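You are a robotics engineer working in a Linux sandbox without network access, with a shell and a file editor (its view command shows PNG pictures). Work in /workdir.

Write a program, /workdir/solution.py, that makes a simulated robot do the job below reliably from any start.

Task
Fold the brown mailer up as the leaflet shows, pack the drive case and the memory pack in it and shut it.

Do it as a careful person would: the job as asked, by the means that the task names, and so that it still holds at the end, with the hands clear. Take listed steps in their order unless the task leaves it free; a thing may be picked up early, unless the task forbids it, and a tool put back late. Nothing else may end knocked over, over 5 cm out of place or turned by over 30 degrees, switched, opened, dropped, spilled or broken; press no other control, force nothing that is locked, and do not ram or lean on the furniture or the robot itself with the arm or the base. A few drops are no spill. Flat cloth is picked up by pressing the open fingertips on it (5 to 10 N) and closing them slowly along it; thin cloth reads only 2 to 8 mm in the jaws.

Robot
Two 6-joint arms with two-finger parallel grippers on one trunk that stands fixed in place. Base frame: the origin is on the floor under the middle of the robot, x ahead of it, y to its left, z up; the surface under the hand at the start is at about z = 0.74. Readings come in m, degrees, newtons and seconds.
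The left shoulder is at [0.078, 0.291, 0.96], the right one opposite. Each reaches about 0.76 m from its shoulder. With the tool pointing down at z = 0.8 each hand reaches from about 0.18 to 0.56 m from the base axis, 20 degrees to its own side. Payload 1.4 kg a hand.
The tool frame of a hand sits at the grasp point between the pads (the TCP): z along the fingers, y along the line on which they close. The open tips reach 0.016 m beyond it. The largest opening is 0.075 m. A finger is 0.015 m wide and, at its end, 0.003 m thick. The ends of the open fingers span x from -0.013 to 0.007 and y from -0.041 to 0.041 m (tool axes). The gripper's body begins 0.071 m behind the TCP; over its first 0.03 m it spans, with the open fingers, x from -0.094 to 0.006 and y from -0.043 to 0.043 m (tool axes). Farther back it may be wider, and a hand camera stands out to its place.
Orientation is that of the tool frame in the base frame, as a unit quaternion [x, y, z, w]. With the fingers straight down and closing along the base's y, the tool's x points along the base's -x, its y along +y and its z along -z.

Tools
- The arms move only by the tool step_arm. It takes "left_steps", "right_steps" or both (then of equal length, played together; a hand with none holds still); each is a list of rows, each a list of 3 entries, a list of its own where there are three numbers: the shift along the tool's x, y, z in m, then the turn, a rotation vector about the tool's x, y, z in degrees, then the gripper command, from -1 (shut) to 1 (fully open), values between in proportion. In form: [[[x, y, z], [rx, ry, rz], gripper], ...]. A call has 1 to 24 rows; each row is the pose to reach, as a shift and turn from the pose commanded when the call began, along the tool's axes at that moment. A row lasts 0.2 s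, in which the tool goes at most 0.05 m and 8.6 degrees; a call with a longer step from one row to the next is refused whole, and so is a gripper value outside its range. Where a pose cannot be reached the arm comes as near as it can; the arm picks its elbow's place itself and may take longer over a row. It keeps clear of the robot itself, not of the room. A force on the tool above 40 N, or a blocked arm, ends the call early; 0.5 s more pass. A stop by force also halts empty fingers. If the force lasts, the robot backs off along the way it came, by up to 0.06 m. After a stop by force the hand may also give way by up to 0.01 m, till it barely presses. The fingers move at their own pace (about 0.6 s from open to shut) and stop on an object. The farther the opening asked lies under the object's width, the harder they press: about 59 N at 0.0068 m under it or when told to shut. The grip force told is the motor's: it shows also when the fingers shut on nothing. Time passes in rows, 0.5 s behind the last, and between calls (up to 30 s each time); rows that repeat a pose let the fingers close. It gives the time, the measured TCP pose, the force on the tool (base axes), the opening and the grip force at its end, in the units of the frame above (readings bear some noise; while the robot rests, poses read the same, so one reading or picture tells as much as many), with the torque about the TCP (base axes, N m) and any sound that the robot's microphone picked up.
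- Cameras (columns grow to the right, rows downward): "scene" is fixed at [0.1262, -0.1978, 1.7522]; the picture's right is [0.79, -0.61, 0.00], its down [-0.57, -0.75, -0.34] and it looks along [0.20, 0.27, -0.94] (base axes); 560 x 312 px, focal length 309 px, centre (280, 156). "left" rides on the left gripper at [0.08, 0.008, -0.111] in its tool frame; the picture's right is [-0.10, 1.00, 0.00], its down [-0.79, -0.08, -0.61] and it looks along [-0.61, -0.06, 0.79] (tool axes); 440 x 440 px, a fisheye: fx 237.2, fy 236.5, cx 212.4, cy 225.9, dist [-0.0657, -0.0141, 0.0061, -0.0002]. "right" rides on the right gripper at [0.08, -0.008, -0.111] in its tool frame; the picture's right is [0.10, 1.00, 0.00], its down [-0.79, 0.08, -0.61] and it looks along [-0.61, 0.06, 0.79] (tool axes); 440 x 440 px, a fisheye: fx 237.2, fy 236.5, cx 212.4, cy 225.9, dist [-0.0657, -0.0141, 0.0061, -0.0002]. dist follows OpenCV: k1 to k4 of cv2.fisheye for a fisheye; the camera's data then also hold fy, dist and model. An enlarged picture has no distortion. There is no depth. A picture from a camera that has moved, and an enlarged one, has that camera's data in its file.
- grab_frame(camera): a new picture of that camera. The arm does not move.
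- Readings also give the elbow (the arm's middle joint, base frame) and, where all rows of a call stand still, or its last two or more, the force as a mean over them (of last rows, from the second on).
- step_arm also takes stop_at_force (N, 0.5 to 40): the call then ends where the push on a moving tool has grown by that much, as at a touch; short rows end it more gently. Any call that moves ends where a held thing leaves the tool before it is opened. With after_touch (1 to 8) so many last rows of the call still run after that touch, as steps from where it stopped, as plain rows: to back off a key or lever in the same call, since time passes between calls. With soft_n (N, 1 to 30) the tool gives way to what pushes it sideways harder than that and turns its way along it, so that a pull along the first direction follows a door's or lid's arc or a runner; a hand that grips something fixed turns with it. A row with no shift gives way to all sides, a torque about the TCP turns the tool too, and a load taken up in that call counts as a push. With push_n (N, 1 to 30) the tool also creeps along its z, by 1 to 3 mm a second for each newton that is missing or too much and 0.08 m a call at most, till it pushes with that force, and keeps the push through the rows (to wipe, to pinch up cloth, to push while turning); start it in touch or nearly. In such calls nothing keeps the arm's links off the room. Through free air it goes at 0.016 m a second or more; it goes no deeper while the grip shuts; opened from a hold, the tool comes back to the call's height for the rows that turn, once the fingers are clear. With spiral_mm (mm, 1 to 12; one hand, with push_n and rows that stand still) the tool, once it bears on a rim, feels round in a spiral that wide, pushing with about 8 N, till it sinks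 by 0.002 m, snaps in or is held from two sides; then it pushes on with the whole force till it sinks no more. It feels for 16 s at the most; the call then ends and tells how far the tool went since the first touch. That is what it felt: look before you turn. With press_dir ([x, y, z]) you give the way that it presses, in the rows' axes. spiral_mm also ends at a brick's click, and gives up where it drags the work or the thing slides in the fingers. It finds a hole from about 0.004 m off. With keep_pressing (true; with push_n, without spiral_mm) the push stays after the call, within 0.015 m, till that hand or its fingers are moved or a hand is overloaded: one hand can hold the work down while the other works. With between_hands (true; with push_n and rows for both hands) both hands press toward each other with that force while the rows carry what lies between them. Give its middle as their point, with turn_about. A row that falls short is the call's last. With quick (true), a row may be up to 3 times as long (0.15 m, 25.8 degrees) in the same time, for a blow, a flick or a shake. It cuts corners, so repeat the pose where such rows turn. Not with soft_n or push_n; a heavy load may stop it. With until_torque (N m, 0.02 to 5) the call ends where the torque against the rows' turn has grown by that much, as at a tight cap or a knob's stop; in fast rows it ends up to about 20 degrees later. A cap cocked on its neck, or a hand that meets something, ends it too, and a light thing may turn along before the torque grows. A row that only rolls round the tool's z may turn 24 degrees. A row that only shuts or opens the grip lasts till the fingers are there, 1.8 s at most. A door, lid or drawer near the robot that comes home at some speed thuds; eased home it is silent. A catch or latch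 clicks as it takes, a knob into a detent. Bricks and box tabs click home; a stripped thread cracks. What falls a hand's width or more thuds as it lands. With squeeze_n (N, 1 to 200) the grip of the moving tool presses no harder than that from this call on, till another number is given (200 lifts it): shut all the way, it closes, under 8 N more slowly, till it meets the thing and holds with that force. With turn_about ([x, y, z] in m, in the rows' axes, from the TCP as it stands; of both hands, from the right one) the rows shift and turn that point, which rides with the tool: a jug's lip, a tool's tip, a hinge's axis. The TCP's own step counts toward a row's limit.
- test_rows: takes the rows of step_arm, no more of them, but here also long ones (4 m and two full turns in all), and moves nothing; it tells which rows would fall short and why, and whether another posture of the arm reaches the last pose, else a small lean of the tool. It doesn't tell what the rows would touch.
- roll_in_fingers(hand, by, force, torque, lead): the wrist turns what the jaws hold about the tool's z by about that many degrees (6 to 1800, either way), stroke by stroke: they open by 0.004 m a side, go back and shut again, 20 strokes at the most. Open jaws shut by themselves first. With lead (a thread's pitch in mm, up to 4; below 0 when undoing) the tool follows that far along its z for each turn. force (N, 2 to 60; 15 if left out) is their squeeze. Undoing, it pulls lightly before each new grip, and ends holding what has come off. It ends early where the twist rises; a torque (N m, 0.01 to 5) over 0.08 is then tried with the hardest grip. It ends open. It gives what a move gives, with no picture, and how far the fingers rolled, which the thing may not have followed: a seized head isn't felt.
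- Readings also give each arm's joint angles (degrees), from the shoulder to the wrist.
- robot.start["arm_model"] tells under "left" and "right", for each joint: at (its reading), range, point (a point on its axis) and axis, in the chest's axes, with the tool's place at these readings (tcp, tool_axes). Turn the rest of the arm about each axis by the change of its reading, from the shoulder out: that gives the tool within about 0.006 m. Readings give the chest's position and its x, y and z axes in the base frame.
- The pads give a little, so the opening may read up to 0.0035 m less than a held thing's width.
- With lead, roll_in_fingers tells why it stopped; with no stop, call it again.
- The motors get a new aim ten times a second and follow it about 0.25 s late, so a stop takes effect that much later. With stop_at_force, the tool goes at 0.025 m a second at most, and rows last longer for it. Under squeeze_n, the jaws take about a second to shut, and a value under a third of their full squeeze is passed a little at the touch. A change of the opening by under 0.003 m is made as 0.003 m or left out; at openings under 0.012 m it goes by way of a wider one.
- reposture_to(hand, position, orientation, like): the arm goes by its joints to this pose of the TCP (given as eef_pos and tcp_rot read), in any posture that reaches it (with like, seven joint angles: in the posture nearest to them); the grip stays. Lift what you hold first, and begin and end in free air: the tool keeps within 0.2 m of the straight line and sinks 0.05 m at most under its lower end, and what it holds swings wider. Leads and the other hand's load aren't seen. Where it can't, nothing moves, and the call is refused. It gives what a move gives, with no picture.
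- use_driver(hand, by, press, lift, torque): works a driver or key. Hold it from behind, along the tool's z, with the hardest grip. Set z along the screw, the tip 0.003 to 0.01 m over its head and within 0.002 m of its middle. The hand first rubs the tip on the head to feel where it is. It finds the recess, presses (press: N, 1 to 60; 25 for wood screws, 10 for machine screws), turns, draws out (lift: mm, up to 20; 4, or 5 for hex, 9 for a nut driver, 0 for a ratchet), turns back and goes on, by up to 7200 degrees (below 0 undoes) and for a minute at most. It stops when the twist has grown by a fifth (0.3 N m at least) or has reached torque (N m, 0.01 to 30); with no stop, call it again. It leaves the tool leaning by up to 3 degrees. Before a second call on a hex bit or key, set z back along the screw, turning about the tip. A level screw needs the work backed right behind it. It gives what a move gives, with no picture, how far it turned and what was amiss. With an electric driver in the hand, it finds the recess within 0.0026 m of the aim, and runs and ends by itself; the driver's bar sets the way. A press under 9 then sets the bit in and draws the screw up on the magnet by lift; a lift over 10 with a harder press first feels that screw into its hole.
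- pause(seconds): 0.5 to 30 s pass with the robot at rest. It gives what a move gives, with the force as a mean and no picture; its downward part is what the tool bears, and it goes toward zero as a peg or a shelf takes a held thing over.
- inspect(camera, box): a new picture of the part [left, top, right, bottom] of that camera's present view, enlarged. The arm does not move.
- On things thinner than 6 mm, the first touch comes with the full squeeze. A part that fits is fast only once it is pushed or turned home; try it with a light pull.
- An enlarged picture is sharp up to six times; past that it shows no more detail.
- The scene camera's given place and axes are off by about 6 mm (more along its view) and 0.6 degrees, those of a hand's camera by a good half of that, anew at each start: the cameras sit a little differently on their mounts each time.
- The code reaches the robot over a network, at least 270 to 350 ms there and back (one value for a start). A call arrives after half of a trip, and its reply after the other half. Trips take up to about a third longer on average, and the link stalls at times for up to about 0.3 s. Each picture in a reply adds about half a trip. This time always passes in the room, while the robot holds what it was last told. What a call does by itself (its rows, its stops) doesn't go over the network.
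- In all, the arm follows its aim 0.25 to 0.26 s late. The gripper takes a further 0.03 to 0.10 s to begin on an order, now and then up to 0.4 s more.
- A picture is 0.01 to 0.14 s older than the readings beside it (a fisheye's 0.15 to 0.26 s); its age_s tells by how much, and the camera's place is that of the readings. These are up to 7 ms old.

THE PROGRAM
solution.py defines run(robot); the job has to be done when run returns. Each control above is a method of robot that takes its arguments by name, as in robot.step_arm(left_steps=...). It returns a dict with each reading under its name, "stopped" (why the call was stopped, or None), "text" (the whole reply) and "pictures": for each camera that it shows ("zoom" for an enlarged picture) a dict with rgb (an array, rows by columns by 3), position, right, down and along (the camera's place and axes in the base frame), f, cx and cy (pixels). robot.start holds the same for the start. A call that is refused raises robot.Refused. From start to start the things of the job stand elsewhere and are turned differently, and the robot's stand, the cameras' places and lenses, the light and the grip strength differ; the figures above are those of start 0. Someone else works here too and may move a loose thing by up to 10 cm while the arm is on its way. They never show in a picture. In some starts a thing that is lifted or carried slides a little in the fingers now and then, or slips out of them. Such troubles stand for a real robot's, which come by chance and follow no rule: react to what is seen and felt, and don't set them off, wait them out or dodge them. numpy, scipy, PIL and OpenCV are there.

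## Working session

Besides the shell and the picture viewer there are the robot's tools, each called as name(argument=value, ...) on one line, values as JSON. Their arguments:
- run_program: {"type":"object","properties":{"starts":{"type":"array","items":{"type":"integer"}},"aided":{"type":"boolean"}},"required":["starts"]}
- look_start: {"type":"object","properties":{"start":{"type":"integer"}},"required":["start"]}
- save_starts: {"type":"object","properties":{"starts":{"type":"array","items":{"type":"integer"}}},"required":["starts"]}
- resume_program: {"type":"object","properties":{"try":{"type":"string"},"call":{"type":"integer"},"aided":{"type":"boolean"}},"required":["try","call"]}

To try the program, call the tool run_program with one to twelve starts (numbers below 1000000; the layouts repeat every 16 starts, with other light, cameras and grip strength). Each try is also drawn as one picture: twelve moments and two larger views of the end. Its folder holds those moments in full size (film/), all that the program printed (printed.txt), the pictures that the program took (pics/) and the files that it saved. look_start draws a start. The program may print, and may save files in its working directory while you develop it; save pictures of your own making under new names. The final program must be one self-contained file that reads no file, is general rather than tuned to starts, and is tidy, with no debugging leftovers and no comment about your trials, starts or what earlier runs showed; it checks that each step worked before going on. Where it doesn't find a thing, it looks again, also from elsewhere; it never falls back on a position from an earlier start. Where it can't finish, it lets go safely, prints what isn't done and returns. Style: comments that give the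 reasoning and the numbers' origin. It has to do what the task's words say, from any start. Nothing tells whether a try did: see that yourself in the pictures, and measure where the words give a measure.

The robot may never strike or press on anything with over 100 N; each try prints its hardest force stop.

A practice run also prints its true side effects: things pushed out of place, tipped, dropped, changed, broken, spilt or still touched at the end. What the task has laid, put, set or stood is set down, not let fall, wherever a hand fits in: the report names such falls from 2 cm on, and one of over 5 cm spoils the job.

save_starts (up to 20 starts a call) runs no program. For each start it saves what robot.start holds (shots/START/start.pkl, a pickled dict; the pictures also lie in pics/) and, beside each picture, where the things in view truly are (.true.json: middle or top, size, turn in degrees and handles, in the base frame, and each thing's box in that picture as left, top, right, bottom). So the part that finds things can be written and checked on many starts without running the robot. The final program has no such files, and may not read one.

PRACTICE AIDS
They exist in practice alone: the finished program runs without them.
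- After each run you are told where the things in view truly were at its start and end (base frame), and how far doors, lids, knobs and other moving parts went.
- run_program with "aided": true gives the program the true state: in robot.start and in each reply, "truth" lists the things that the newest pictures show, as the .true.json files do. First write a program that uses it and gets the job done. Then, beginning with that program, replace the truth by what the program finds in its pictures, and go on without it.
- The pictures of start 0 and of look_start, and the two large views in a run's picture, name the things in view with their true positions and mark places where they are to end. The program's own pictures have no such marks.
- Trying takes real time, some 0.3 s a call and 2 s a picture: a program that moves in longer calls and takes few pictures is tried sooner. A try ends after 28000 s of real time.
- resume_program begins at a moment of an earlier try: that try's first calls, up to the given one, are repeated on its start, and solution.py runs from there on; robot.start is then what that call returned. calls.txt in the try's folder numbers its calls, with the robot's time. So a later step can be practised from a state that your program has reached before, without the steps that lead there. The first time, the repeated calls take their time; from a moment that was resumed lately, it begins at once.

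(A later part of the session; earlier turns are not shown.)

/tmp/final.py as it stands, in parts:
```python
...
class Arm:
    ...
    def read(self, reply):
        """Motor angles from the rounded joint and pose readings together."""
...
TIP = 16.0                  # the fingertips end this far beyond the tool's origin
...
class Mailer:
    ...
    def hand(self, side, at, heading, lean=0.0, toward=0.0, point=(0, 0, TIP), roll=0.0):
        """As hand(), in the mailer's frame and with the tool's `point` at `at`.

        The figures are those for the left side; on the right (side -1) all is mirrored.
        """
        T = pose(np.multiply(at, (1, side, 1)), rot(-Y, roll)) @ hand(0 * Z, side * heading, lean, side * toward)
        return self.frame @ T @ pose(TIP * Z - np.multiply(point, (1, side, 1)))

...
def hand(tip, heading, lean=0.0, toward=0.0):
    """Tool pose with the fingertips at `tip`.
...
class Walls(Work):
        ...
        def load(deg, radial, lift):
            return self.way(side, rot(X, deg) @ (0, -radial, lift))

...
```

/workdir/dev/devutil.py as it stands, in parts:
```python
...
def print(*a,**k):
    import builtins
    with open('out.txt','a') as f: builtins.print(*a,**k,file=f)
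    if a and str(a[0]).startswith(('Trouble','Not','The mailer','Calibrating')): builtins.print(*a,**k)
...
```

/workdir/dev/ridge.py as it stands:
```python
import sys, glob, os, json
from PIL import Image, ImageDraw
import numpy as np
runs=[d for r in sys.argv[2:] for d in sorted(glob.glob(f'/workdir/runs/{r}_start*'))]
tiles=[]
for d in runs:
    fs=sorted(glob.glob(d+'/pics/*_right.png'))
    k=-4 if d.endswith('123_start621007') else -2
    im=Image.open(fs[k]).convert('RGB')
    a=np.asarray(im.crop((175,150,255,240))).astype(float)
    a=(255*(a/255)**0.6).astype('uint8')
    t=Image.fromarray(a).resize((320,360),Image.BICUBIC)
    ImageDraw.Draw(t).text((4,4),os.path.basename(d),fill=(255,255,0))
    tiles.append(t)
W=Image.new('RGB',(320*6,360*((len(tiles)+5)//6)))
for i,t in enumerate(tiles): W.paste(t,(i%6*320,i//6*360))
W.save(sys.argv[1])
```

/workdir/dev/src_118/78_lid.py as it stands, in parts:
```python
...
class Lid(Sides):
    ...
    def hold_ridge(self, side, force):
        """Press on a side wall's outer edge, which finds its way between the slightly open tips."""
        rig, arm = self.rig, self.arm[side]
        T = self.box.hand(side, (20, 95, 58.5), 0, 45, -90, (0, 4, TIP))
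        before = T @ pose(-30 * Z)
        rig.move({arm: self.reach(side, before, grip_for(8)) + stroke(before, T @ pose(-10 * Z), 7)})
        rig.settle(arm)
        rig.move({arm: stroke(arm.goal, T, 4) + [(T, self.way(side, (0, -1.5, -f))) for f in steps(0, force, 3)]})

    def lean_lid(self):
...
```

View /tmp/a.png

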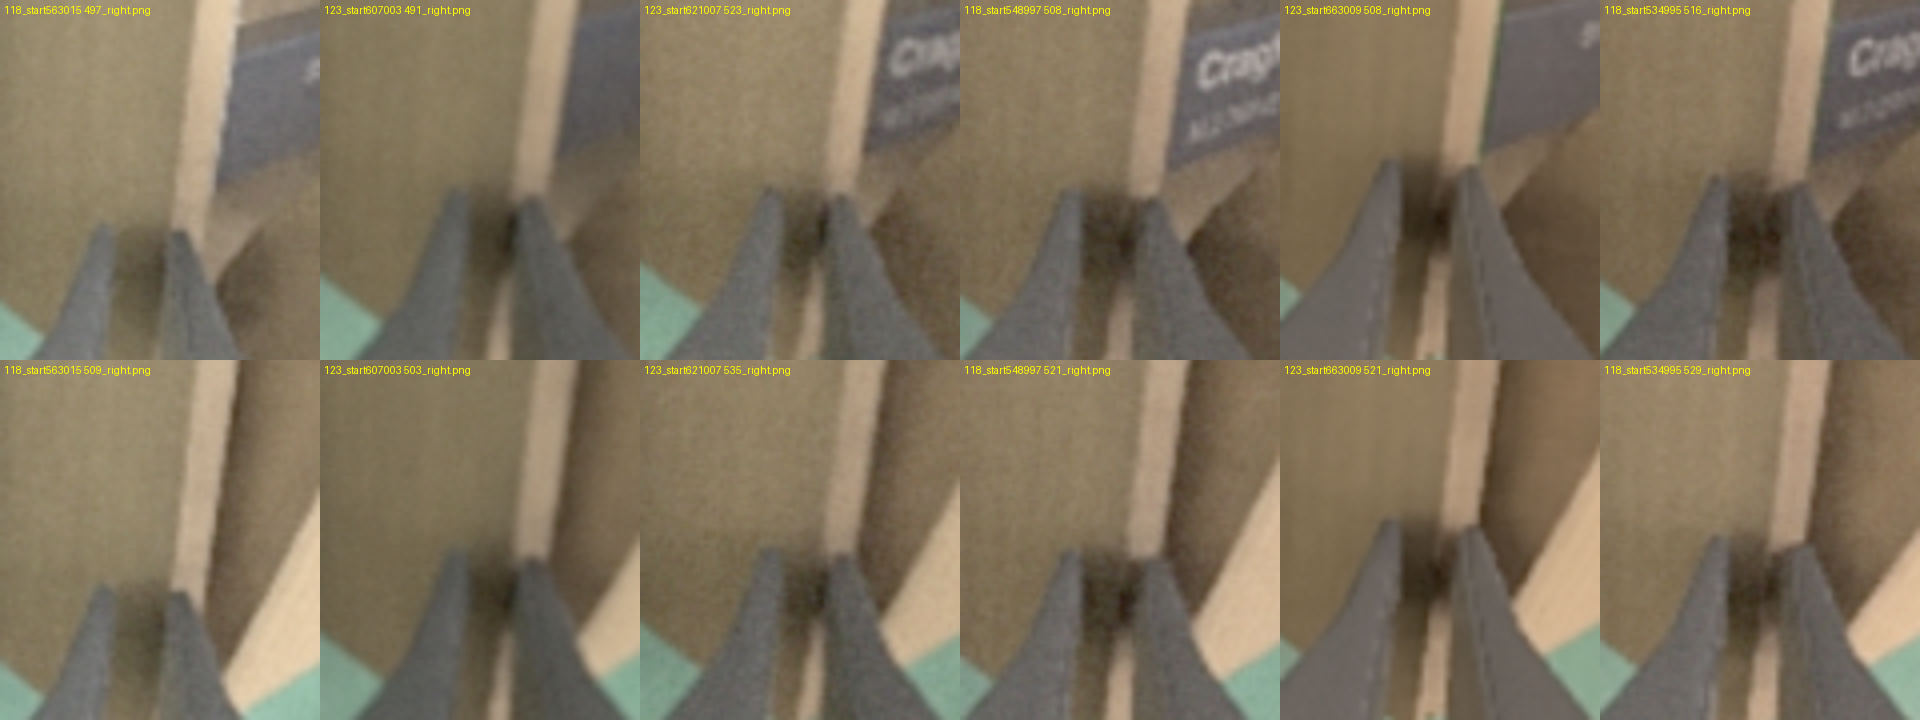

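```bash
cd /workdir && ls runs | cut -d_ -f1 | uniq -c | tail -22 | tr '\n' ';'; for r in 105 108 109 113; do f=$(ls -d runs/${r}_* | head -1); echo $f; grep -A3 "def hold_ridge" $f/solution.py | tail -1; done; python3 dev/ridge.py /tmp/a.png 108 109; python3 dev/ridge.py /tmp/b.png 105 113; ls -ld --time-style=full-iso runs/122_start319/printed.txt runs/123_start600010/solution.py runs/123_start*/printed.txt | cut -c30-
```

```text
     12 103;      1 104;     12 105;      1 106;     12 107;     12 108;     12 109;      3 110;      1 111;      1 112;     12 113;      3 114;      1 115;      1 116;      5 117;     12 118;      1 119;      1 120;      1 121;      2 122;     12 123;      1 124;runs/105_start300
        T = self.box.hand(side, (20, 95, 58.5), 0, 45, -90, (0, 4, TIP))
runs/108_start107014
        T = self.box.hand(side, (20, 95, 58.5), 0, 45, -90, (0, 4, TIP))
runs/109_start173004
        T = self.box.hand(side, (20, 95, 58.5), 0, 45, -90, (0, 4, TIP))
runs/113_start305004
        T = self.box.hand(side, (20, 95, 58.5), 0, 45, -90, (0, 4, TIP))
39 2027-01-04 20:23:20.420492583 +0000 runs/122_start319/printed.txt
39 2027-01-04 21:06:53.372313099 +0000 runs/123_start600010/printed.txt
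24 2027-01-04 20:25:56.553677820 +0000 runs/123_start600010/solution.py
39 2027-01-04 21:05:53.032310215 +0000 runs/123_start607003/printed.txt
39 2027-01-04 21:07:49.680315791 +0000 runs/123_start614013/printed.txt
30 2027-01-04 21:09:38.608320999 +0000 runs/123_start621007/printed.txt
39 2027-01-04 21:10:29.600323436 +0000 runs/123_start628015/printed.txt
39 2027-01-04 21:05:23.936308824 +0000 runs/123_start635002/printed.txt
39 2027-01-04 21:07:04.792313645 +0000 runs/123_start642011/printed.txt
39 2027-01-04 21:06:11.088311078 +0000 runs/123_start649005/printed.txt
39 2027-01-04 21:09:36.944320919 +0000 runs/123_start656002/printed.txt
39 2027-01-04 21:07:28.160314762 +0000 runs/123_start663009/printed.txt
39 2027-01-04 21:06:01.356310613 +0000 runs/123_start670012/printed.txt
79 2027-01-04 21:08:23.668317416 +0000 runs/123_start677017/printed.txt
```

View /tmp/a.png

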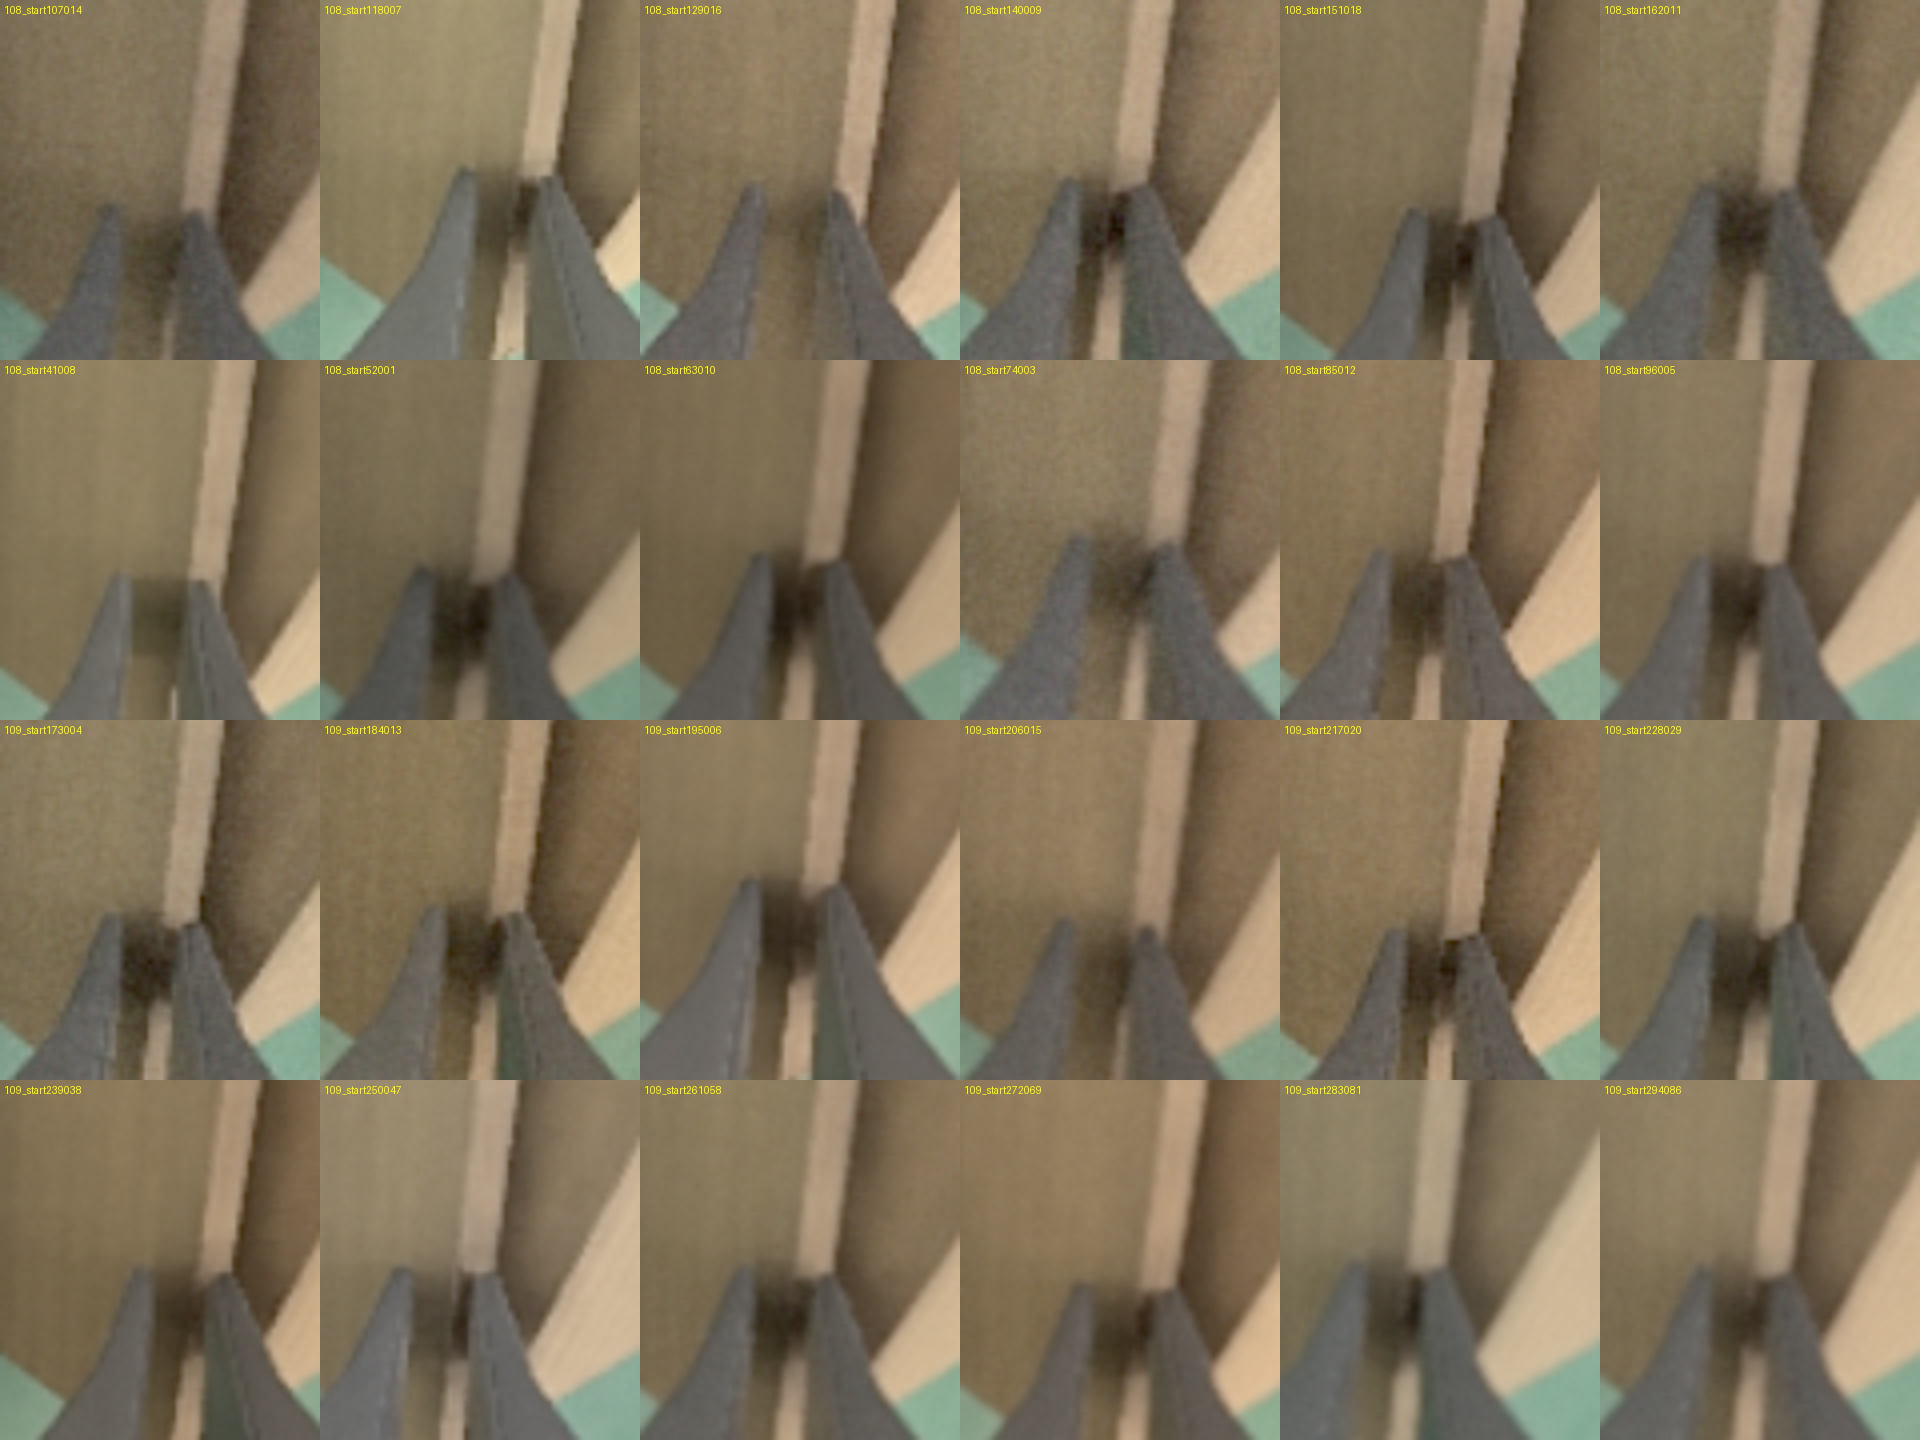

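View /tmp/b.png

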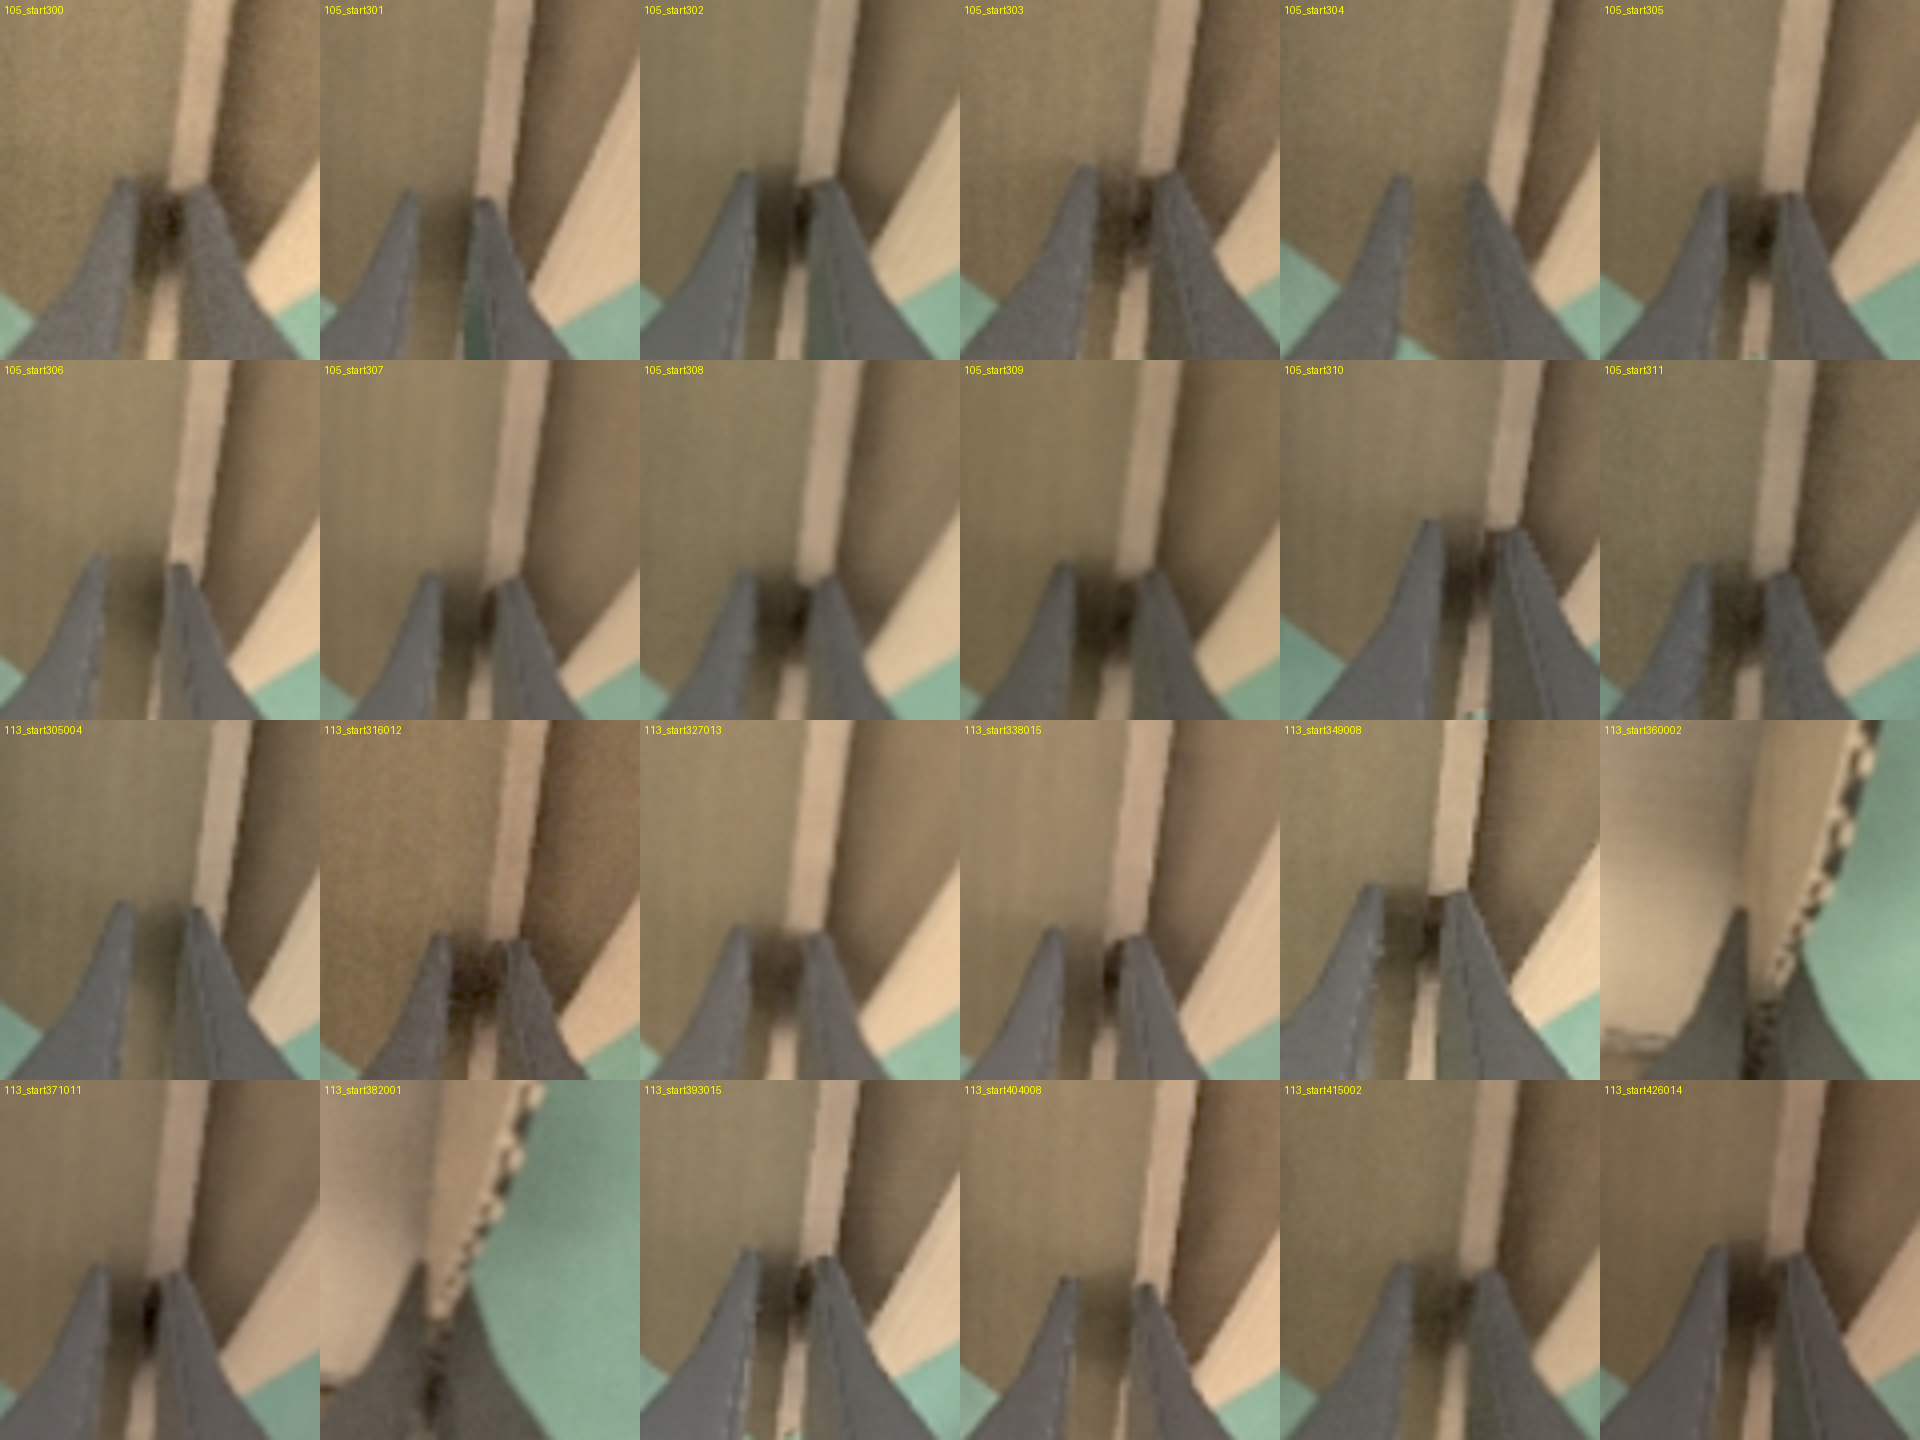

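```bash
cd /workdir && python3 - <<'EOF'
p='dev/src/78_lid.py'
s=open(p).read()
old='''        """Press on a side wall's outer edge, which finds its way between the slightly open tips."""
        rig, arm = self.rig, self.arm[side]
        T = self.box.hand(side, (20, 95, 58.5), 0, 45, -90, (0, 4, TIP))
'''
new='''        """Press on a side wall's outer edge, which finds its way between the slightly open tips.

        The hand aims 2 mm high: an outer tip that meets the edge slides down into place, whereas
        an inner tip would stay perched there and could slip off under the load.
        """
        rig, arm = self.rig, self.arm[side]
        T = self.box.hand(side, (20, 94.5, 60.5), 0, 45, -90, (0, 4, TIP))
'''
assert s.count(old)==1
open(p,'w').write(s.replace(old,new))
EOF
python3 dev/final.py; diff solution.py dev/final_118.py; cp solution.py dev/final_125.py; cp -r dev/src dev/src_125
python3 -c "
print([ (700000+7001*i)//16*16+l for i,l in enumerate([15,7,11,0,1,2,3,4,5,6,8,12])])
print([ (800000+7001*i)//16*16+l for i,l in enumerate([9,10,13,14,15,0,2,4,6,8,11,12])])"
```

```text
unused ['_', '__init__', 'run']
undefined []
2522 lines; long: []
2356,2360c2356
<         """Press on a side wall's outer edge, which finds its way between the slightly open tips.
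< 
<         The hand aims 2 mm high: an outer tip that meets the edge slides down into place, whereas
<         an inner tip would stay perched there and could slip off under the load.
<         """
---
>         """Press on a side wall's outer edge, which finds its way between the slightly open tips."""
2362c2358
<         T = self.box.hand(side, (20, 94.5, 60.5), 0, 45, -90, (0, 4, TIP))
---
>         T = self.box.hand(side, (20, 95, 58.5), 0, 45, -90, (0, 4, TIP))
[700015, 706999, 714011, 720992, 728001, 734994, 742003, 748996, 756005, 763014, 770008, 777020]
[800009, 807002, 814013, 821006, 828015, 834992, 842002, 848996, 856006, 863016, 870011, 877020]
```

run_program(starts=[700015,706999,714011,720992,728001,734994,742003,748996,756005,763014,770008,777020])

```text
start 700015: the program ran to its end; ended at 1026 s after 516 calls; force stops 0; side effects: none; picture: runs/125_start700015/film.png
truly, at the start (base frame, m): brown mailer middle [0.358, -0.137, 0.741], turned -48.0 degrees; drive case middle [0.315, 0.313, 0.748], turned -173.0 degrees; brown mailer inside top [0.361, -0.134, 0.743], turned -48.0 degrees; memory pack middle [0.293, -0.359, 0.748], turned 133.0 degrees; brown mailer left inner wall middle [0.23, 0.005, 0.741], turned to 0.0 degrees (shut 90.0, open 0.0); brown mailer left wall top middle [0.252, -0.02, 0.741], turned to 0.0 degrees (shut 90.0, open 0.0); brown mailer left outer wall middle [0.275, -0.045, 0.741], turned to -0.0 degrees (shut 90.0, open 0.0); brown mailer left back ear middle [0.344, 0.003, 0.741], turned to 0.0 degrees (shut 90.0, open 0.0); brown mailer front wall middle [0.295, -0.193, 0.741], turned to 0.0 degrees (shut 90.0, open 0.0); brown mailer left lid wing middle [0.413, 0.053, 0.741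], turned to 0.0 degrees (shut 90.0, open 0.0); brown mailer right front ear middle [0.372, -0.277, 0.741], turned to -0.0 degrees (shut 90.0, open 0.0); brown mailer left front ear middle [0.22, -0.108, 0.741], turned to -0.0 degrees (shut 90.0, open 0.0); brown mailer right outer wall middle [0.441, -0.229, 0.741], turned to -0.0 degrees (shut 90.0, open 0.0); brown mailer right wall top middle [0.463, -0.255, 0.741], turned to 0.0 degrees (shut 90.0, open 0.0); brown mailer back wall middle [0.421, -0.081, 0.741], turned to -0.0 degrees (shut 90.0, open 0.0); brown mailer right inner wall middle [0.485, -0.279, 0.741], turned to 0.0 degrees (shut 90.0, open 0.0)
truly, at the end (base frame, m): brown mailer right wall top middle [0.425, -0.091, 0.802], turned to 92.0 degrees (shut 90.0, open 0.0); brown mailer right outer wall middle [0.425, -0.095, 0.772], turned to 89.6 degrees (shut 90.0, open 0.0); brown mailer right lid wing middle [0.426, -0.083, 0.778], turned to 90.4 degrees (shut 90.0, open 0.0); brown mailer left wall top middle [0.423, 0.089, 0.802], turned to 92.8 degrees (shut 90.0, open 0.0); brown mailer left outer wall middle [0.423, 0.092, 0.772], turned to 89.6 degrees (shut 90.0, open 0.0); brown mailer left inner wall middle [0.423, 0.085, 0.772], turned to 86.5 degrees (shut 90.0, open 0.0); brown mailer left lid wing middle [0.424, 0.08, 0.778], turned to 90.9 degrees (shut 90.0, open 0.0); brown mailer lid middle [0.424, -0.001, 0.8], turned to 91.2 degrees (shut 90.0, open 0.0); brown mailer back wall middle [0.477, -0.001, 0.772], turned to 91.2 degrees (shut 90.0, open 0.0); brown mailer tuck flap middle [0.372, -0.002, 0.771], turned to 88.3 degrees (shut 90.0, open 0.0); brown mailer front wall middle [0.369, -0.002, 0.772], turned to 89.2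 degrees (shut 90.0, open 0.0); mailer leaflet middle [0.711, -0.113, 0.873], turned -101.0 degrees
truly, parts that move: brown mailer left inner wall turns from 90 (shut) to 0 (open) degrees: 0 at the start, 0 to 105.9 on the way, 86.5 at the end; brown mailer left wall top turns from 90 (shut) to 0 (open) degrees: 0 at the start, 0 to 97.6 on the way, 92.8 at the end; brown mailer left outer wall turns from 90 (shut) to 0 (open) degrees: -0 at the start, -0.1 to 90.4 on the way, 89.6 at the end; brown mailer left back ear turns from 90 (shut) to 0 (open) degrees: 0 at the start, -24.8 to 141 on the way, 89.5 at the end; brown mailer front wall turns from 90 (shut) to 0 (open) degrees: 0 at the start, 0 to 146 on the way, 89.2 at the end; brown mailer left lid wing turns from 90 (shut) to 0 (open) degrees: 0 at the start, 0 to 153 on the way, 90.9 at the end; brown mailer right front ear turns from 90 (shut) to 0 (open) degrees: -0 at the start, -26.9 to 145 on the way, 90 at the end; brown mailer left front ear turns from 90 (shut) to 0 (open) degrees: -0 at the start, -26.9 to 141.2 on the way, 89.5 at the end
Trouble in making room round the mailer: the memory pack is not in the fingers.
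The mailer is folded, packed and shut.

start 706999: the program ran to its end; ended at 969 s after 472 calls; force stops 0; side effects: none; picture: runs/125_start706999/film.png
truly, at the start (base frame, m): brown mailer middle [0.348, -0.015, 0.741], turned -97.0 degrees; drive case middle [0.354, 0.273, 0.748], turned 0.0 degrees; brown mailer inside top [0.352, -0.016, 0.743], turned -97.0 degrees; memory pack middle [0.382, -0.293, 0.748], turned -162.0 degrees; brown mailer left front ear middle [0.28, 0.109, 0.741], turned to -0.0 degrees (shut 90.0, open 0.0); brown mailer left outer wall middle [0.364, 0.108, 0.741], turned to -0.0 degrees (shut 90.0, open 0.0); brown mailer left wall top middle [0.369, 0.142, 0.741], turned to 0.0 degrees (shut 90.0, open 0.0); brown mailer left inner wall middle [0.373, 0.174, 0.741], turned to 0.0 degrees (shut 90.0, open 0.0); brown mailer front wall middle [0.265, -0.004, 0.741], turned to 0.0 degrees (shut 90.0, open 0.0); brown mailer left back ear middle [0.445, 0.087, 0.741], turned to 0.0 degrees (shut 90.0, open 0.0); brown mailer back wall middle [0.432, -0.026, 0.741], turned to -0.0 degrees (shut 90.0, open 0.0); brown mailer left lid wing middle [0.528, 0.067, 0.741], turned to 0.0 degrees (shut 90.0, open 0.0); brown mailer right front ear middle [0.251, -0.117, 0.741], turned to -0.0 degrees (shut 90.0, open 0.0); brown mailer right outer wall middle [0.332, -0.138, 0.741], turned to -0.0 degrees (shut 90.0, open 0.0); brown mailer lid middle [0.514, -0.037, 0.741], turned to -0.0 degrees (shut 90.0, open 0.0); brown mailer right back ear middle [0.416, -0.139, 0.741], turned to 0.0 degrees (shut 90.0, open 0.0)
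truly, at the end (base frame, m): brown mailer right wall top middle [0.432, -0.085, 0.802], turned to 91.6 degrees (shut 90.0, open 0.0); brown mailer right outer wall middle [0.432, -0.089, 0.772], turned to 89.6 degrees (shut 90.0, open 0.0); brown mailer right lid wing middle [0.433, -0.077, 0.778], turned to 89.9 degrees (shut 90.0, open 0.0); brown mailer left wall top middle [0.428, 0.095, 0.802], turned to 92.7 degrees (shut 90.0, open 0.0); brown mailer left outer wall middle [0.427, 0.098, 0.772], turned to 89.6 degrees (shut 90.0, open 0.0); brown mailer left inner wall middle [0.428, 0.091, 0.772], turned to 86.6 degrees (shut 90.0, open 0.0); brown mailer left lid wing middle [0.429, 0.087, 0.778], turned to 90.4 degrees (shut 90.0, open 0.0); brown mailer lid middle [0.43, 0.005, 0.8], turned to 91.3 degrees (shut 90.0, open 0.0); brown mailer back wall middle [0.483, 0.006, 0.772], turned to 91.2 degrees (shut 90.0, open 0.0); brown mailer tuck flap middle [0.378, 0.003, 0.771], turned to 88.3 degrees (shut 90.0, open 0.0); brown mailer front wall middle [0.375, 0.003, 0.772], turned to 89.2 degrees (shut 90.0, open 0.0); mailer leaflet middle [0.733, 0.055, 0.873], turned -85.0 degrees
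truly, parts that move: brown mailer left front ear turns from 90 (shut) to 0 (open) degrees: -0 at the start, -25 to 142.2 on the way, 89.5 at the end; brown mailer left outer wall turns from 90 (shut) to 0 (open) degrees: -0 at the start, -0.1 to 90.4 on the way, 89.6 at the end; brown mailer left wall top turns from 90 (shut) to 0 (open) degrees: 0 at the start, 0 to 98.1 on the way, 92.7 at the end; brown mailer left inner wall turns from 90 (shut) to 0 (open) degrees: 0 at the start, 0 to 111.7 on the way, 86.6 at the end; brown mailer front wall turns from 90 (shut) to 0 (open) degrees: 0 at the start, 0 to 145.4 on the way, 89.2 at the end; brown mailer left back ear turns from 90 (shut) to 0 (open) degrees: 0 at the start, -25.2 to 143.2 on the way, 89.5 at the end; brown mailer back wall turns from 90 (shut) to 0 (open) degrees: -0 at the start, -0.1 to 146.8 on the way, 91.2 at the end; brown mailer left lid wing turns from 90 (shut) to 0 (open) degrees: 0 at the start, 0 to 152.3 on the way, 90.4 at the end
The mailer is folded, packed and shut.

start 714011: the program ran to its end; ended at 967 s after 474 calls; force stops 0; side effects: none; picture: runs/125_start714011/film.png
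truly, at the start (base frame, m): brown mailer middle [0.366, -0.089, 0.741], turned -58.0 degrees; drive case middle [0.458, 0.315, 0.748], turned 44.0 degrees; brown mailer inside top [0.37, -0.087, 0.743], turned -58.0 degrees; memory pack middle [0.424, -0.356, 0.748], turned -37.0 degrees; brown mailer right front ear middle [0.356, -0.23, 0.741], turned to -0.0 degrees (shut 90.0, open 0.0); yellow plug middle [0.612, -0.678, 0.745], turned -88.0 degrees; brown mailer right inner wall middle [0.468, -0.251, 0.741], turned to 0.0 degrees (shut 90.0, open 0.0); purple lead middle [0.491, -0.847, 0.743]; brown mailer right wall top middle [0.45, -0.223, 0.741], turned to 0.0 degrees (shut 90.0, open 0.0); brown mailer right outer wall middle [0.432, -0.195, 0.741], turned to -0.0 degrees (shut 90.0, open 0.0)
truly, at the end (base frame, m): brown mailer middle [0.43, -0.004, 0.741], turned -89.0 degrees; brown mailer right wall top middle [0.431, -0.094, 0.802], turned to 91.4 degrees (shut 90.0, open 0.0); brown mailer right outer wall middle [0.431, -0.097, 0.772], turned to 89.6 degrees (shut 90.0, open 0.0); brown mailer right lid wing middle [0.432, -0.086, 0.778], turned to 89.8 degrees (shut 90.0, open 0.0); brown mailer right inner wall middle [0.431, -0.09, 0.772], turned to 87.9 degrees (shut 90.0, open 0.0); brown mailer left wall top middle [0.429, 0.087, 0.802], turned to 93.6 degrees (shut 90.0, open 0.0); brown mailer left outer wall middle [0.429, 0.09, 0.772], turned to 89.6 degrees (shut 90.0, open 0.0); brown mailer left inner wall middle [0.429, 0.083, 0.772], turned to 85.7 degrees (shut 90.0, open 0.0); brown mailer left lid wing middle [0.43, 0.079, 0.778], turned to 89.0 degrees (shut 90.0, open 0.0); brown mailer lid middle [0.43, -0.004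, 0.8], turned to 91.3 degrees (shut 90.0, open 0.0); brown mailer back wall middle [0.483, -0.003, 0.772], turned to 91.2 degrees (shut 90.0, open 0.0); brown mailer tuck flap middle [0.379, -0.004, 0.771], turned to 88.3 degrees (shut 90.0, open 0.0); brown mailer front wall middle [0.376, -0.004, 0.772], turned to 89.2 degrees (shut 90.0, open 0.0); mailer leaflet middle [0.792, 0.071, 0.873], turned -85.0 degrees
truly, parts that move: brown mailer right front ear turns from 90 (shut) to 0 (open) degrees: -0 at the start, -23.4 to 143.1 on the way, 89.5 at the end; brown mailer right inner wall turns from 90 (shut) to 0 (open) degrees: 0 at the start, 0 to 110.7 on the way, 87.9 at the end; brown mailer right wall top turns from 90 (shut) to 0 (open) degrees: 0 at the start, 0 to 99.9 on the way, 91.4 at the end; brown mailer right outer wall turns from 90 (shut) to 0 (open) degrees: -0 at the start, -0 to 90.4 on the way, 89.6 at the end; brown mailer front wall turns from 90 (shut) to 0 (open) degrees: 0 at the start, 0 to 144.8 on the way, 89.2 at the end; brown mailer right back ear turns from 90 (shut) to 0 (open) degrees: 0 at the start, -20.8 to 137.6 on the way, 89.5 at the end; brown mailer left inner wall turns from 90 (shut) to 0 (open) degrees: 0 at the start, 0 to 108.2 on the way, 85.7 at the end; brown mailer left back ear turns from 90 (shut) to 0 (open) degrees: 0 at the start, -20.8 to 140.6 on the way, 89.5 at the end
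The mailer is folded, packed and shut.

start 720992: the program ran to its end; ended at 936 s after 468 calls; force stops 0; side effects: none; picture: runs/125_start720992/film.png
truly, at the start (base frame, m): brown mailer middle [0.354, 0.054, 0.741], turned -101.0 degrees; drive case middle [0.408, 0.379, 0.748], turned 37.0 degrees; brown mailer inside top [0.358, 0.053, 0.743], turned -101.0 degrees; memory pack middle [0.419, -0.237, 0.748], turned 175.0 degrees; brown mailer right wall top middle [0.323, -0.101, 0.741], turned to 0.0 degrees (shut 90.0, open 0.0); brown mailer right inner wall middle [0.317, -0.134, 0.741], turned to 0.0 degrees (shut 90.0, open 0.0); brown mailer right outer wall middle [0.33, -0.068, 0.741], turned to -0.0 degrees (shut 90.0, open 0.0); brown mailer left inner wall middle [0.391, 0.241, 0.741], turned to 0.0 degrees (shut 90.0, open 0.0); brown mailer left wall top middle [0.385, 0.209, 0.741], turned to 0.0 degrees (shut 90.0, open 0.0); brown mailer left outer wall middle [0.378, 0.175, 0.741], turned to -0.0 degrees (shut 90.0, open 0.0); brown mailer right front ear middle [0.25, -0.041, 0.741], turned to -0.0 degrees (shut 90.0, open 0.0); brown mailer right back ear middle [0.413, -0.074, 0.741], turned to 0.0 degrees (shut 90.0, open 0.0); brown mailer left front ear middle [0.295, 0.182, 0.741], turned to -0.0 degrees (shut 90.0, open 0.0); brown mailer left back ear middle [0.458, 0.149, 0.741], turned to 0.0 degrees (shut 90.0, open 0.0); brown mailer front wall middle [0.271, 0.07, 0.741], turned to 0.0 degrees (shut 90.0, open 0.0); brown mailer back wall middle [0.437, 0.037, 0.741], turned to -0.0 degrees (shut 90.0, open 0.0)
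truly, at the end (base frame, m): brown mailer right wall top middle [0.427, -0.083, 0.802], turned to 91.2 degrees (shut 90.0, open 0.0); brown mailer right outer wall middle [0.427, -0.086, 0.772], turned to 89.5 degrees (shut 90.0, open 0.0); brown mailer right lid wing middle [0.428, -0.075, 0.778], turned to 90.4 degrees (shut 90.0, open 0.0); brown mailer left wall top middle [0.422, 0.097, 0.802], turned to 93.5 degrees (shut 90.0, open 0.0); brown mailer left outer wall middle [0.422, 0.101, 0.772], turned to 89.6 degrees (shut 90.0, open 0.0); brown mailer left inner wall middle [0.422, 0.093, 0.772], turned to 85.8 degrees (shut 90.0, open 0.0); brown mailer left lid wing middle [0.423, 0.089, 0.778], turned to 91.1 degrees (shut 90.0, open 0.0); brown mailer lid middle [0.425, 0.007, 0.8], turned to 91.3 degrees (shut 90.0, open 0.0); brown mailer back wall middle [0.478, 0.009, 0.772], turned to 91.2 degrees (shut 90.0, open 0.0); brown mailer tuck flap middle [0.373, 0.006, 0.771], turned to 88.3 degrees (shut 90.0, open 0.0); brown mailer front wall middle [0.37, 0.006, 0.772], turned to 89.2 degrees (shut 90.0, open 0.0); mailer leaflet middle [0.766, 0.118, 0.873], turned -82.0 degrees
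truly, parts that move: brown mailer right wall top turns from 90 (shut) to 0 (open) degrees: 0 at the start, 0 to 100 on the way, 91.2 at the end; brown mailer right inner wall turns from 90 (shut) to 0 (open) degrees: 0 at the start, 0 to 105 on the way, 88.1 at the end; brown mailer right outer wall turns from 90 (shut) to 0 (open) degrees: -0 at the start, -0 to 90.4 on the way, 89.5 at the end; brown mailer left inner wall turns from 90 (shut) to 0 (open) degrees: 0 at the start, 0 to 107.9 on the way, 85.8 at the end; brown mailer left wall top turns from 90 (shut) to 0 (open) degrees: 0 at the start, 0 to 98.9 on the way, 93.5 at the end; brown mailer left outer wall turns from 90 (shut) to 0 (open) degrees: -0 at the start, -0.1 to 90.5 on the way, 89.6 at the end; brown mailer right front ear turns from 90 (shut) to 0 (open) degrees: -0 at the start, -23.2 to 142.3 on the way, 89.5 at the end; brown mailer right back ear turns from 90 (shut) to 0 (open) degrees: 0 at the start, -23.5 to 140.8 on the way, 89.5 at the end
The mailer is folded, packed and shut.

start 728001: the program ran to its end; ended at 996 s after 476 calls; force stops 0; side effects: none; picture: runs/125_start728001/film.png
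truly, at the start (base frame, m): brown mailer middle [0.447, -0.158, 0.741], turned -55.0 degrees; drive case middle [0.471, 0.293, 0.748], turned -29.0 degrees; brown mailer inside top [0.45, -0.156, 0.743], turned -55.0 degrees; memory pack middle [0.501, -0.435, 0.748], turned -10.0 degrees; brown mailer right front ear middle [0.444, -0.299, 0.741], turned to -0.0 degrees (shut 90.0, open 0.0); brown mailer front wall middle [0.378, -0.207, 0.741], turned to 0.0 degrees (shut 90.0, open 0.0)
truly, at the end (base frame, m): brown mailer right wall top middle [0.422, -0.089, 0.802], turned to 91.4 degrees (shut 90.0, open 0.0); brown mailer right outer wall middle [0.422, -0.093, 0.772], turned to 89.5 degrees (shut 90.0, open 0.0); brown mailer left wall top middle [0.424, 0.091, 0.802], turned to 93.6 degrees (shut 90.0, open 0.0); brown mailer right lid wing middle [0.423, -0.081, 0.778], turned to 90.3 degrees (shut 90.0, open 0.0); brown mailer right inner wall middle [0.422, -0.085, 0.772], turned to 87.9 degrees (shut 90.0, open 0.0); brown mailer left outer wall middle [0.424, 0.094, 0.772], turned to 89.6 degrees (shut 90.0, open 0.0); brown mailer left inner wall middle [0.423, 0.087, 0.772], turned to 85.7 degrees (shut 90.0, open 0.0); brown mailer left lid wing middle [0.424, 0.083, 0.778], turned to 90.3 degrees (shut 90.0, open 0.0); brown mailer lid middle [0.423, 0.001, 0.8], turned to 91.2 degrees (shut 90.0, open 0.0); brown mailer back wall middle [0.476, 0.0, 0.772], turned to 91.2 degrees (shut 90.0, open 0.0); brown mailer tuck flap middle [0.371, 0.001, 0.771], turned to 88.3 degrees (shut 90.0, open 0.0); brown mailer front wall middle [0.368, 0.002, 0.772], turned to 89.2 degrees (shut 90.0, open 0.0); mailer leaflet middle [0.839, -0.032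, 0.873], turned -81.0 degrees
truly, parts that move: brown mailer right front ear turns from 90 (shut) to 0 (open) degrees: -0 at the start, -24.4 to 141.3 on the way, 89.5 at the end; brown mailer front wall turns from 90 (shut) to 0 (open) degrees: 0 at the start, 0 to 145.1 on the way, 89.2 at the end; brown mailer right outer wall turns from 90 (shut) to 0 (open) degrees: -0 at the start, -0 to 90.4 on the way, 89.5 at the end; brown mailer right wall top turns from 90 (shut) to 0 (open) degrees: 0 at the start, 0 to 99.9 on the way, 91.4 at the end; brown mailer right inner wall turns from 90 (shut) to 0 (open) degrees: 0 at the start, 0 to 109 on the way, 87.9 at the end; brown mailer left front ear turns from 90 (shut) to 0 (open) degrees: -0 at the start, -24.4 to 141.8 on the way, 89.5 at the end; brown mailer right back ear turns from 90 (shut) to 0 (open) degrees: 0 at the start, -24.5 to 139.4 on the way, 89.5 at the end; brown mailer left wall top turns from 90 (shut) to 0 (open) degrees: 0 at the start, 0 to 98.9 on the way, 93.6 at the end
The mailer is folded, packed and shut.

start 734994: the program ran to its end; ended at 1058 s after 526 calls; force stops 0; side effects: none; picture: runs/125_start734994/film.png
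truly, at the start (base frame, m): brown mailer middle [0.499, -0.13, 0.741], turned 33.0 degrees; drive case middle [0.515, 0.312, 0.748], turned -113.0 degrees; brown mailer inside top [0.497, -0.127, 0.743], turned 33.0 degrees; memory pack middle [0.518, -0.355, 0.748], turned -94.0 degrees; brown mailer tuck flap middle [0.363, 0.076, 0.741], turned to -0.0 degrees (shut 90.0, open 0.0); brown mailer lid middle [0.407, 0.01, 0.741], turned to -0.0 degrees (shut 90.0, open 0.0); brown mailer left lid wing middle [0.32, -0.048, 0.741], turned to 0.0 degrees (shut 90.0, open 0.0); brown mailer right lid wing middle [0.494, 0.068, 0.741], turned to 0.0 degrees (shut 90.0, open 0.0); brown mailer back wall middle [0.452, -0.059, 0.741], turned to -0.0 degrees (shut 90.0, open 0.0); brown mailer left back ear middle [0.358, -0.123, 0.741], turned to 0.0 degrees (shut 90.0, open 0.0); brown mailer right back ear middle [0.548, 0.002, 0.741], turned to 0.0 degrees (shut 90.0, open 0.0); brown mailer left outer wall middle [0.396, -0.198, 0.741], turned to -0.0 degrees (shut 90.0, open 0.0); brown mailer right outer wall middle [0.603, -0.062, 0.741], turned to -0.0 degrees (shut 90.0, open 0.0); brown mailer left inner wall middle [0.34, -0.235, 0.741], turned to 0.0 degrees (shut 90.0, open 0.0); brown mailer left wall top middle [0.367, -0.217, 0.741], turned to 0.0 degrees (shut 90.0, open 0.0); brown mailer left front ear middle [0.45, -0.262, 0.741], turned to -0.0 degrees (shut 90.0, open 0.0)
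truly, at the end (base frame, m): brown mailer right wall top middle [0.432, -0.096, 0.802], turned to 91.0 degrees (shut 90.0, open 0.0); brown mailer right outer wall middle [0.432, -0.1, 0.772], turned to 89.5 degrees (shut 90.0, open 0.0); brown mailer right lid wing middle [0.433, -0.088, 0.778], turned to 89.6 degrees (shut 90.0, open 0.0); brown mailer right inner wall middle [0.432, -0.092, 0.772], turned to 88.3 degrees (shut 90.0, open 0.0); brown mailer left wall top middle [0.431, 0.084, 0.802], turned to 93.6 degrees (shut 90.0, open 0.0); brown mailer left outer wall middle [0.431, 0.088, 0.772], turned to 89.6 degrees (shut 90.0, open 0.0); brown mailer left inner wall middle [0.431, 0.08, 0.772], turned to 85.7 degrees (shut 90.0, open 0.0); brown mailer left lid wing middle [0.432, 0.075, 0.778], turned to 92.4 degrees (shut 90.0, open 0.0); brown mailer lid middle [0.432, -0.006, 0.8], turned to 91.3 degrees (shut 90.0, open 0.0); brown mailer back wall middle [0.485, -0.006, 0.772], turned to 91.2 degrees (shut 90.0, open 0.0); brown mailer tuck flap middle [0.38, -0.006, 0.771], turned to 88.3 degrees (shut 90.0, open 0.0); brown mailer front wall middle [0.377, -0.006, 0.772], turned to 89.2 degrees (shut 90.0, open 0.0); mailer leaflet middle [0.856, -0.046, 0.873], turned -90.0 degrees
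truly, parts that move: brown mailer tuck flap turns from 90 (shut) to 0 (open) degrees: -0 at the start, -2.7 to 124.6 on the way, 88.3 at the end; brown mailer lid turns from 90 (shut) to 0 (open) degrees: -0 at the start, -1.8 to 91.3 on the way, 91.3 at the end; brown mailer left lid wing turns from 90 (shut) to 0 (open) degrees: 0 at the start, 0 to 154.5 on the way, 92.4 at the end; brown mailer right lid wing turns from 90 (shut) to 0 (open) degrees: 0 at the start, 0 to 150.9 on the way, 89.6 at the end; brown mailer back wall turns from 90 (shut) to 0 (open) degrees: -0 at the start, -0.1 to 146.7 on the way, 91.2 at the end; brown mailer left back ear turns from 90 (shut) to 0 (open) degrees: 0 at the start, -24.7 to 141.7 on the way, 89.5 at the end; brown mailer right back ear turns from 90 (shut) to 0 (open) degrees: 0 at the start, -24.7 to 139.3 on the way, 89.5 at the end; brown mailer left outer wall turns from 90 (shut) to 0 (open) degrees: -0 at the start, -0.1 to 90.5 on the way, 89.6 at the end
The mailer is folded, packed and shut.

start 742003: the program ran to its end; ended at 904 s after 461 calls; force stops 0; side effects: none; picture: runs/125_start742003/film.png
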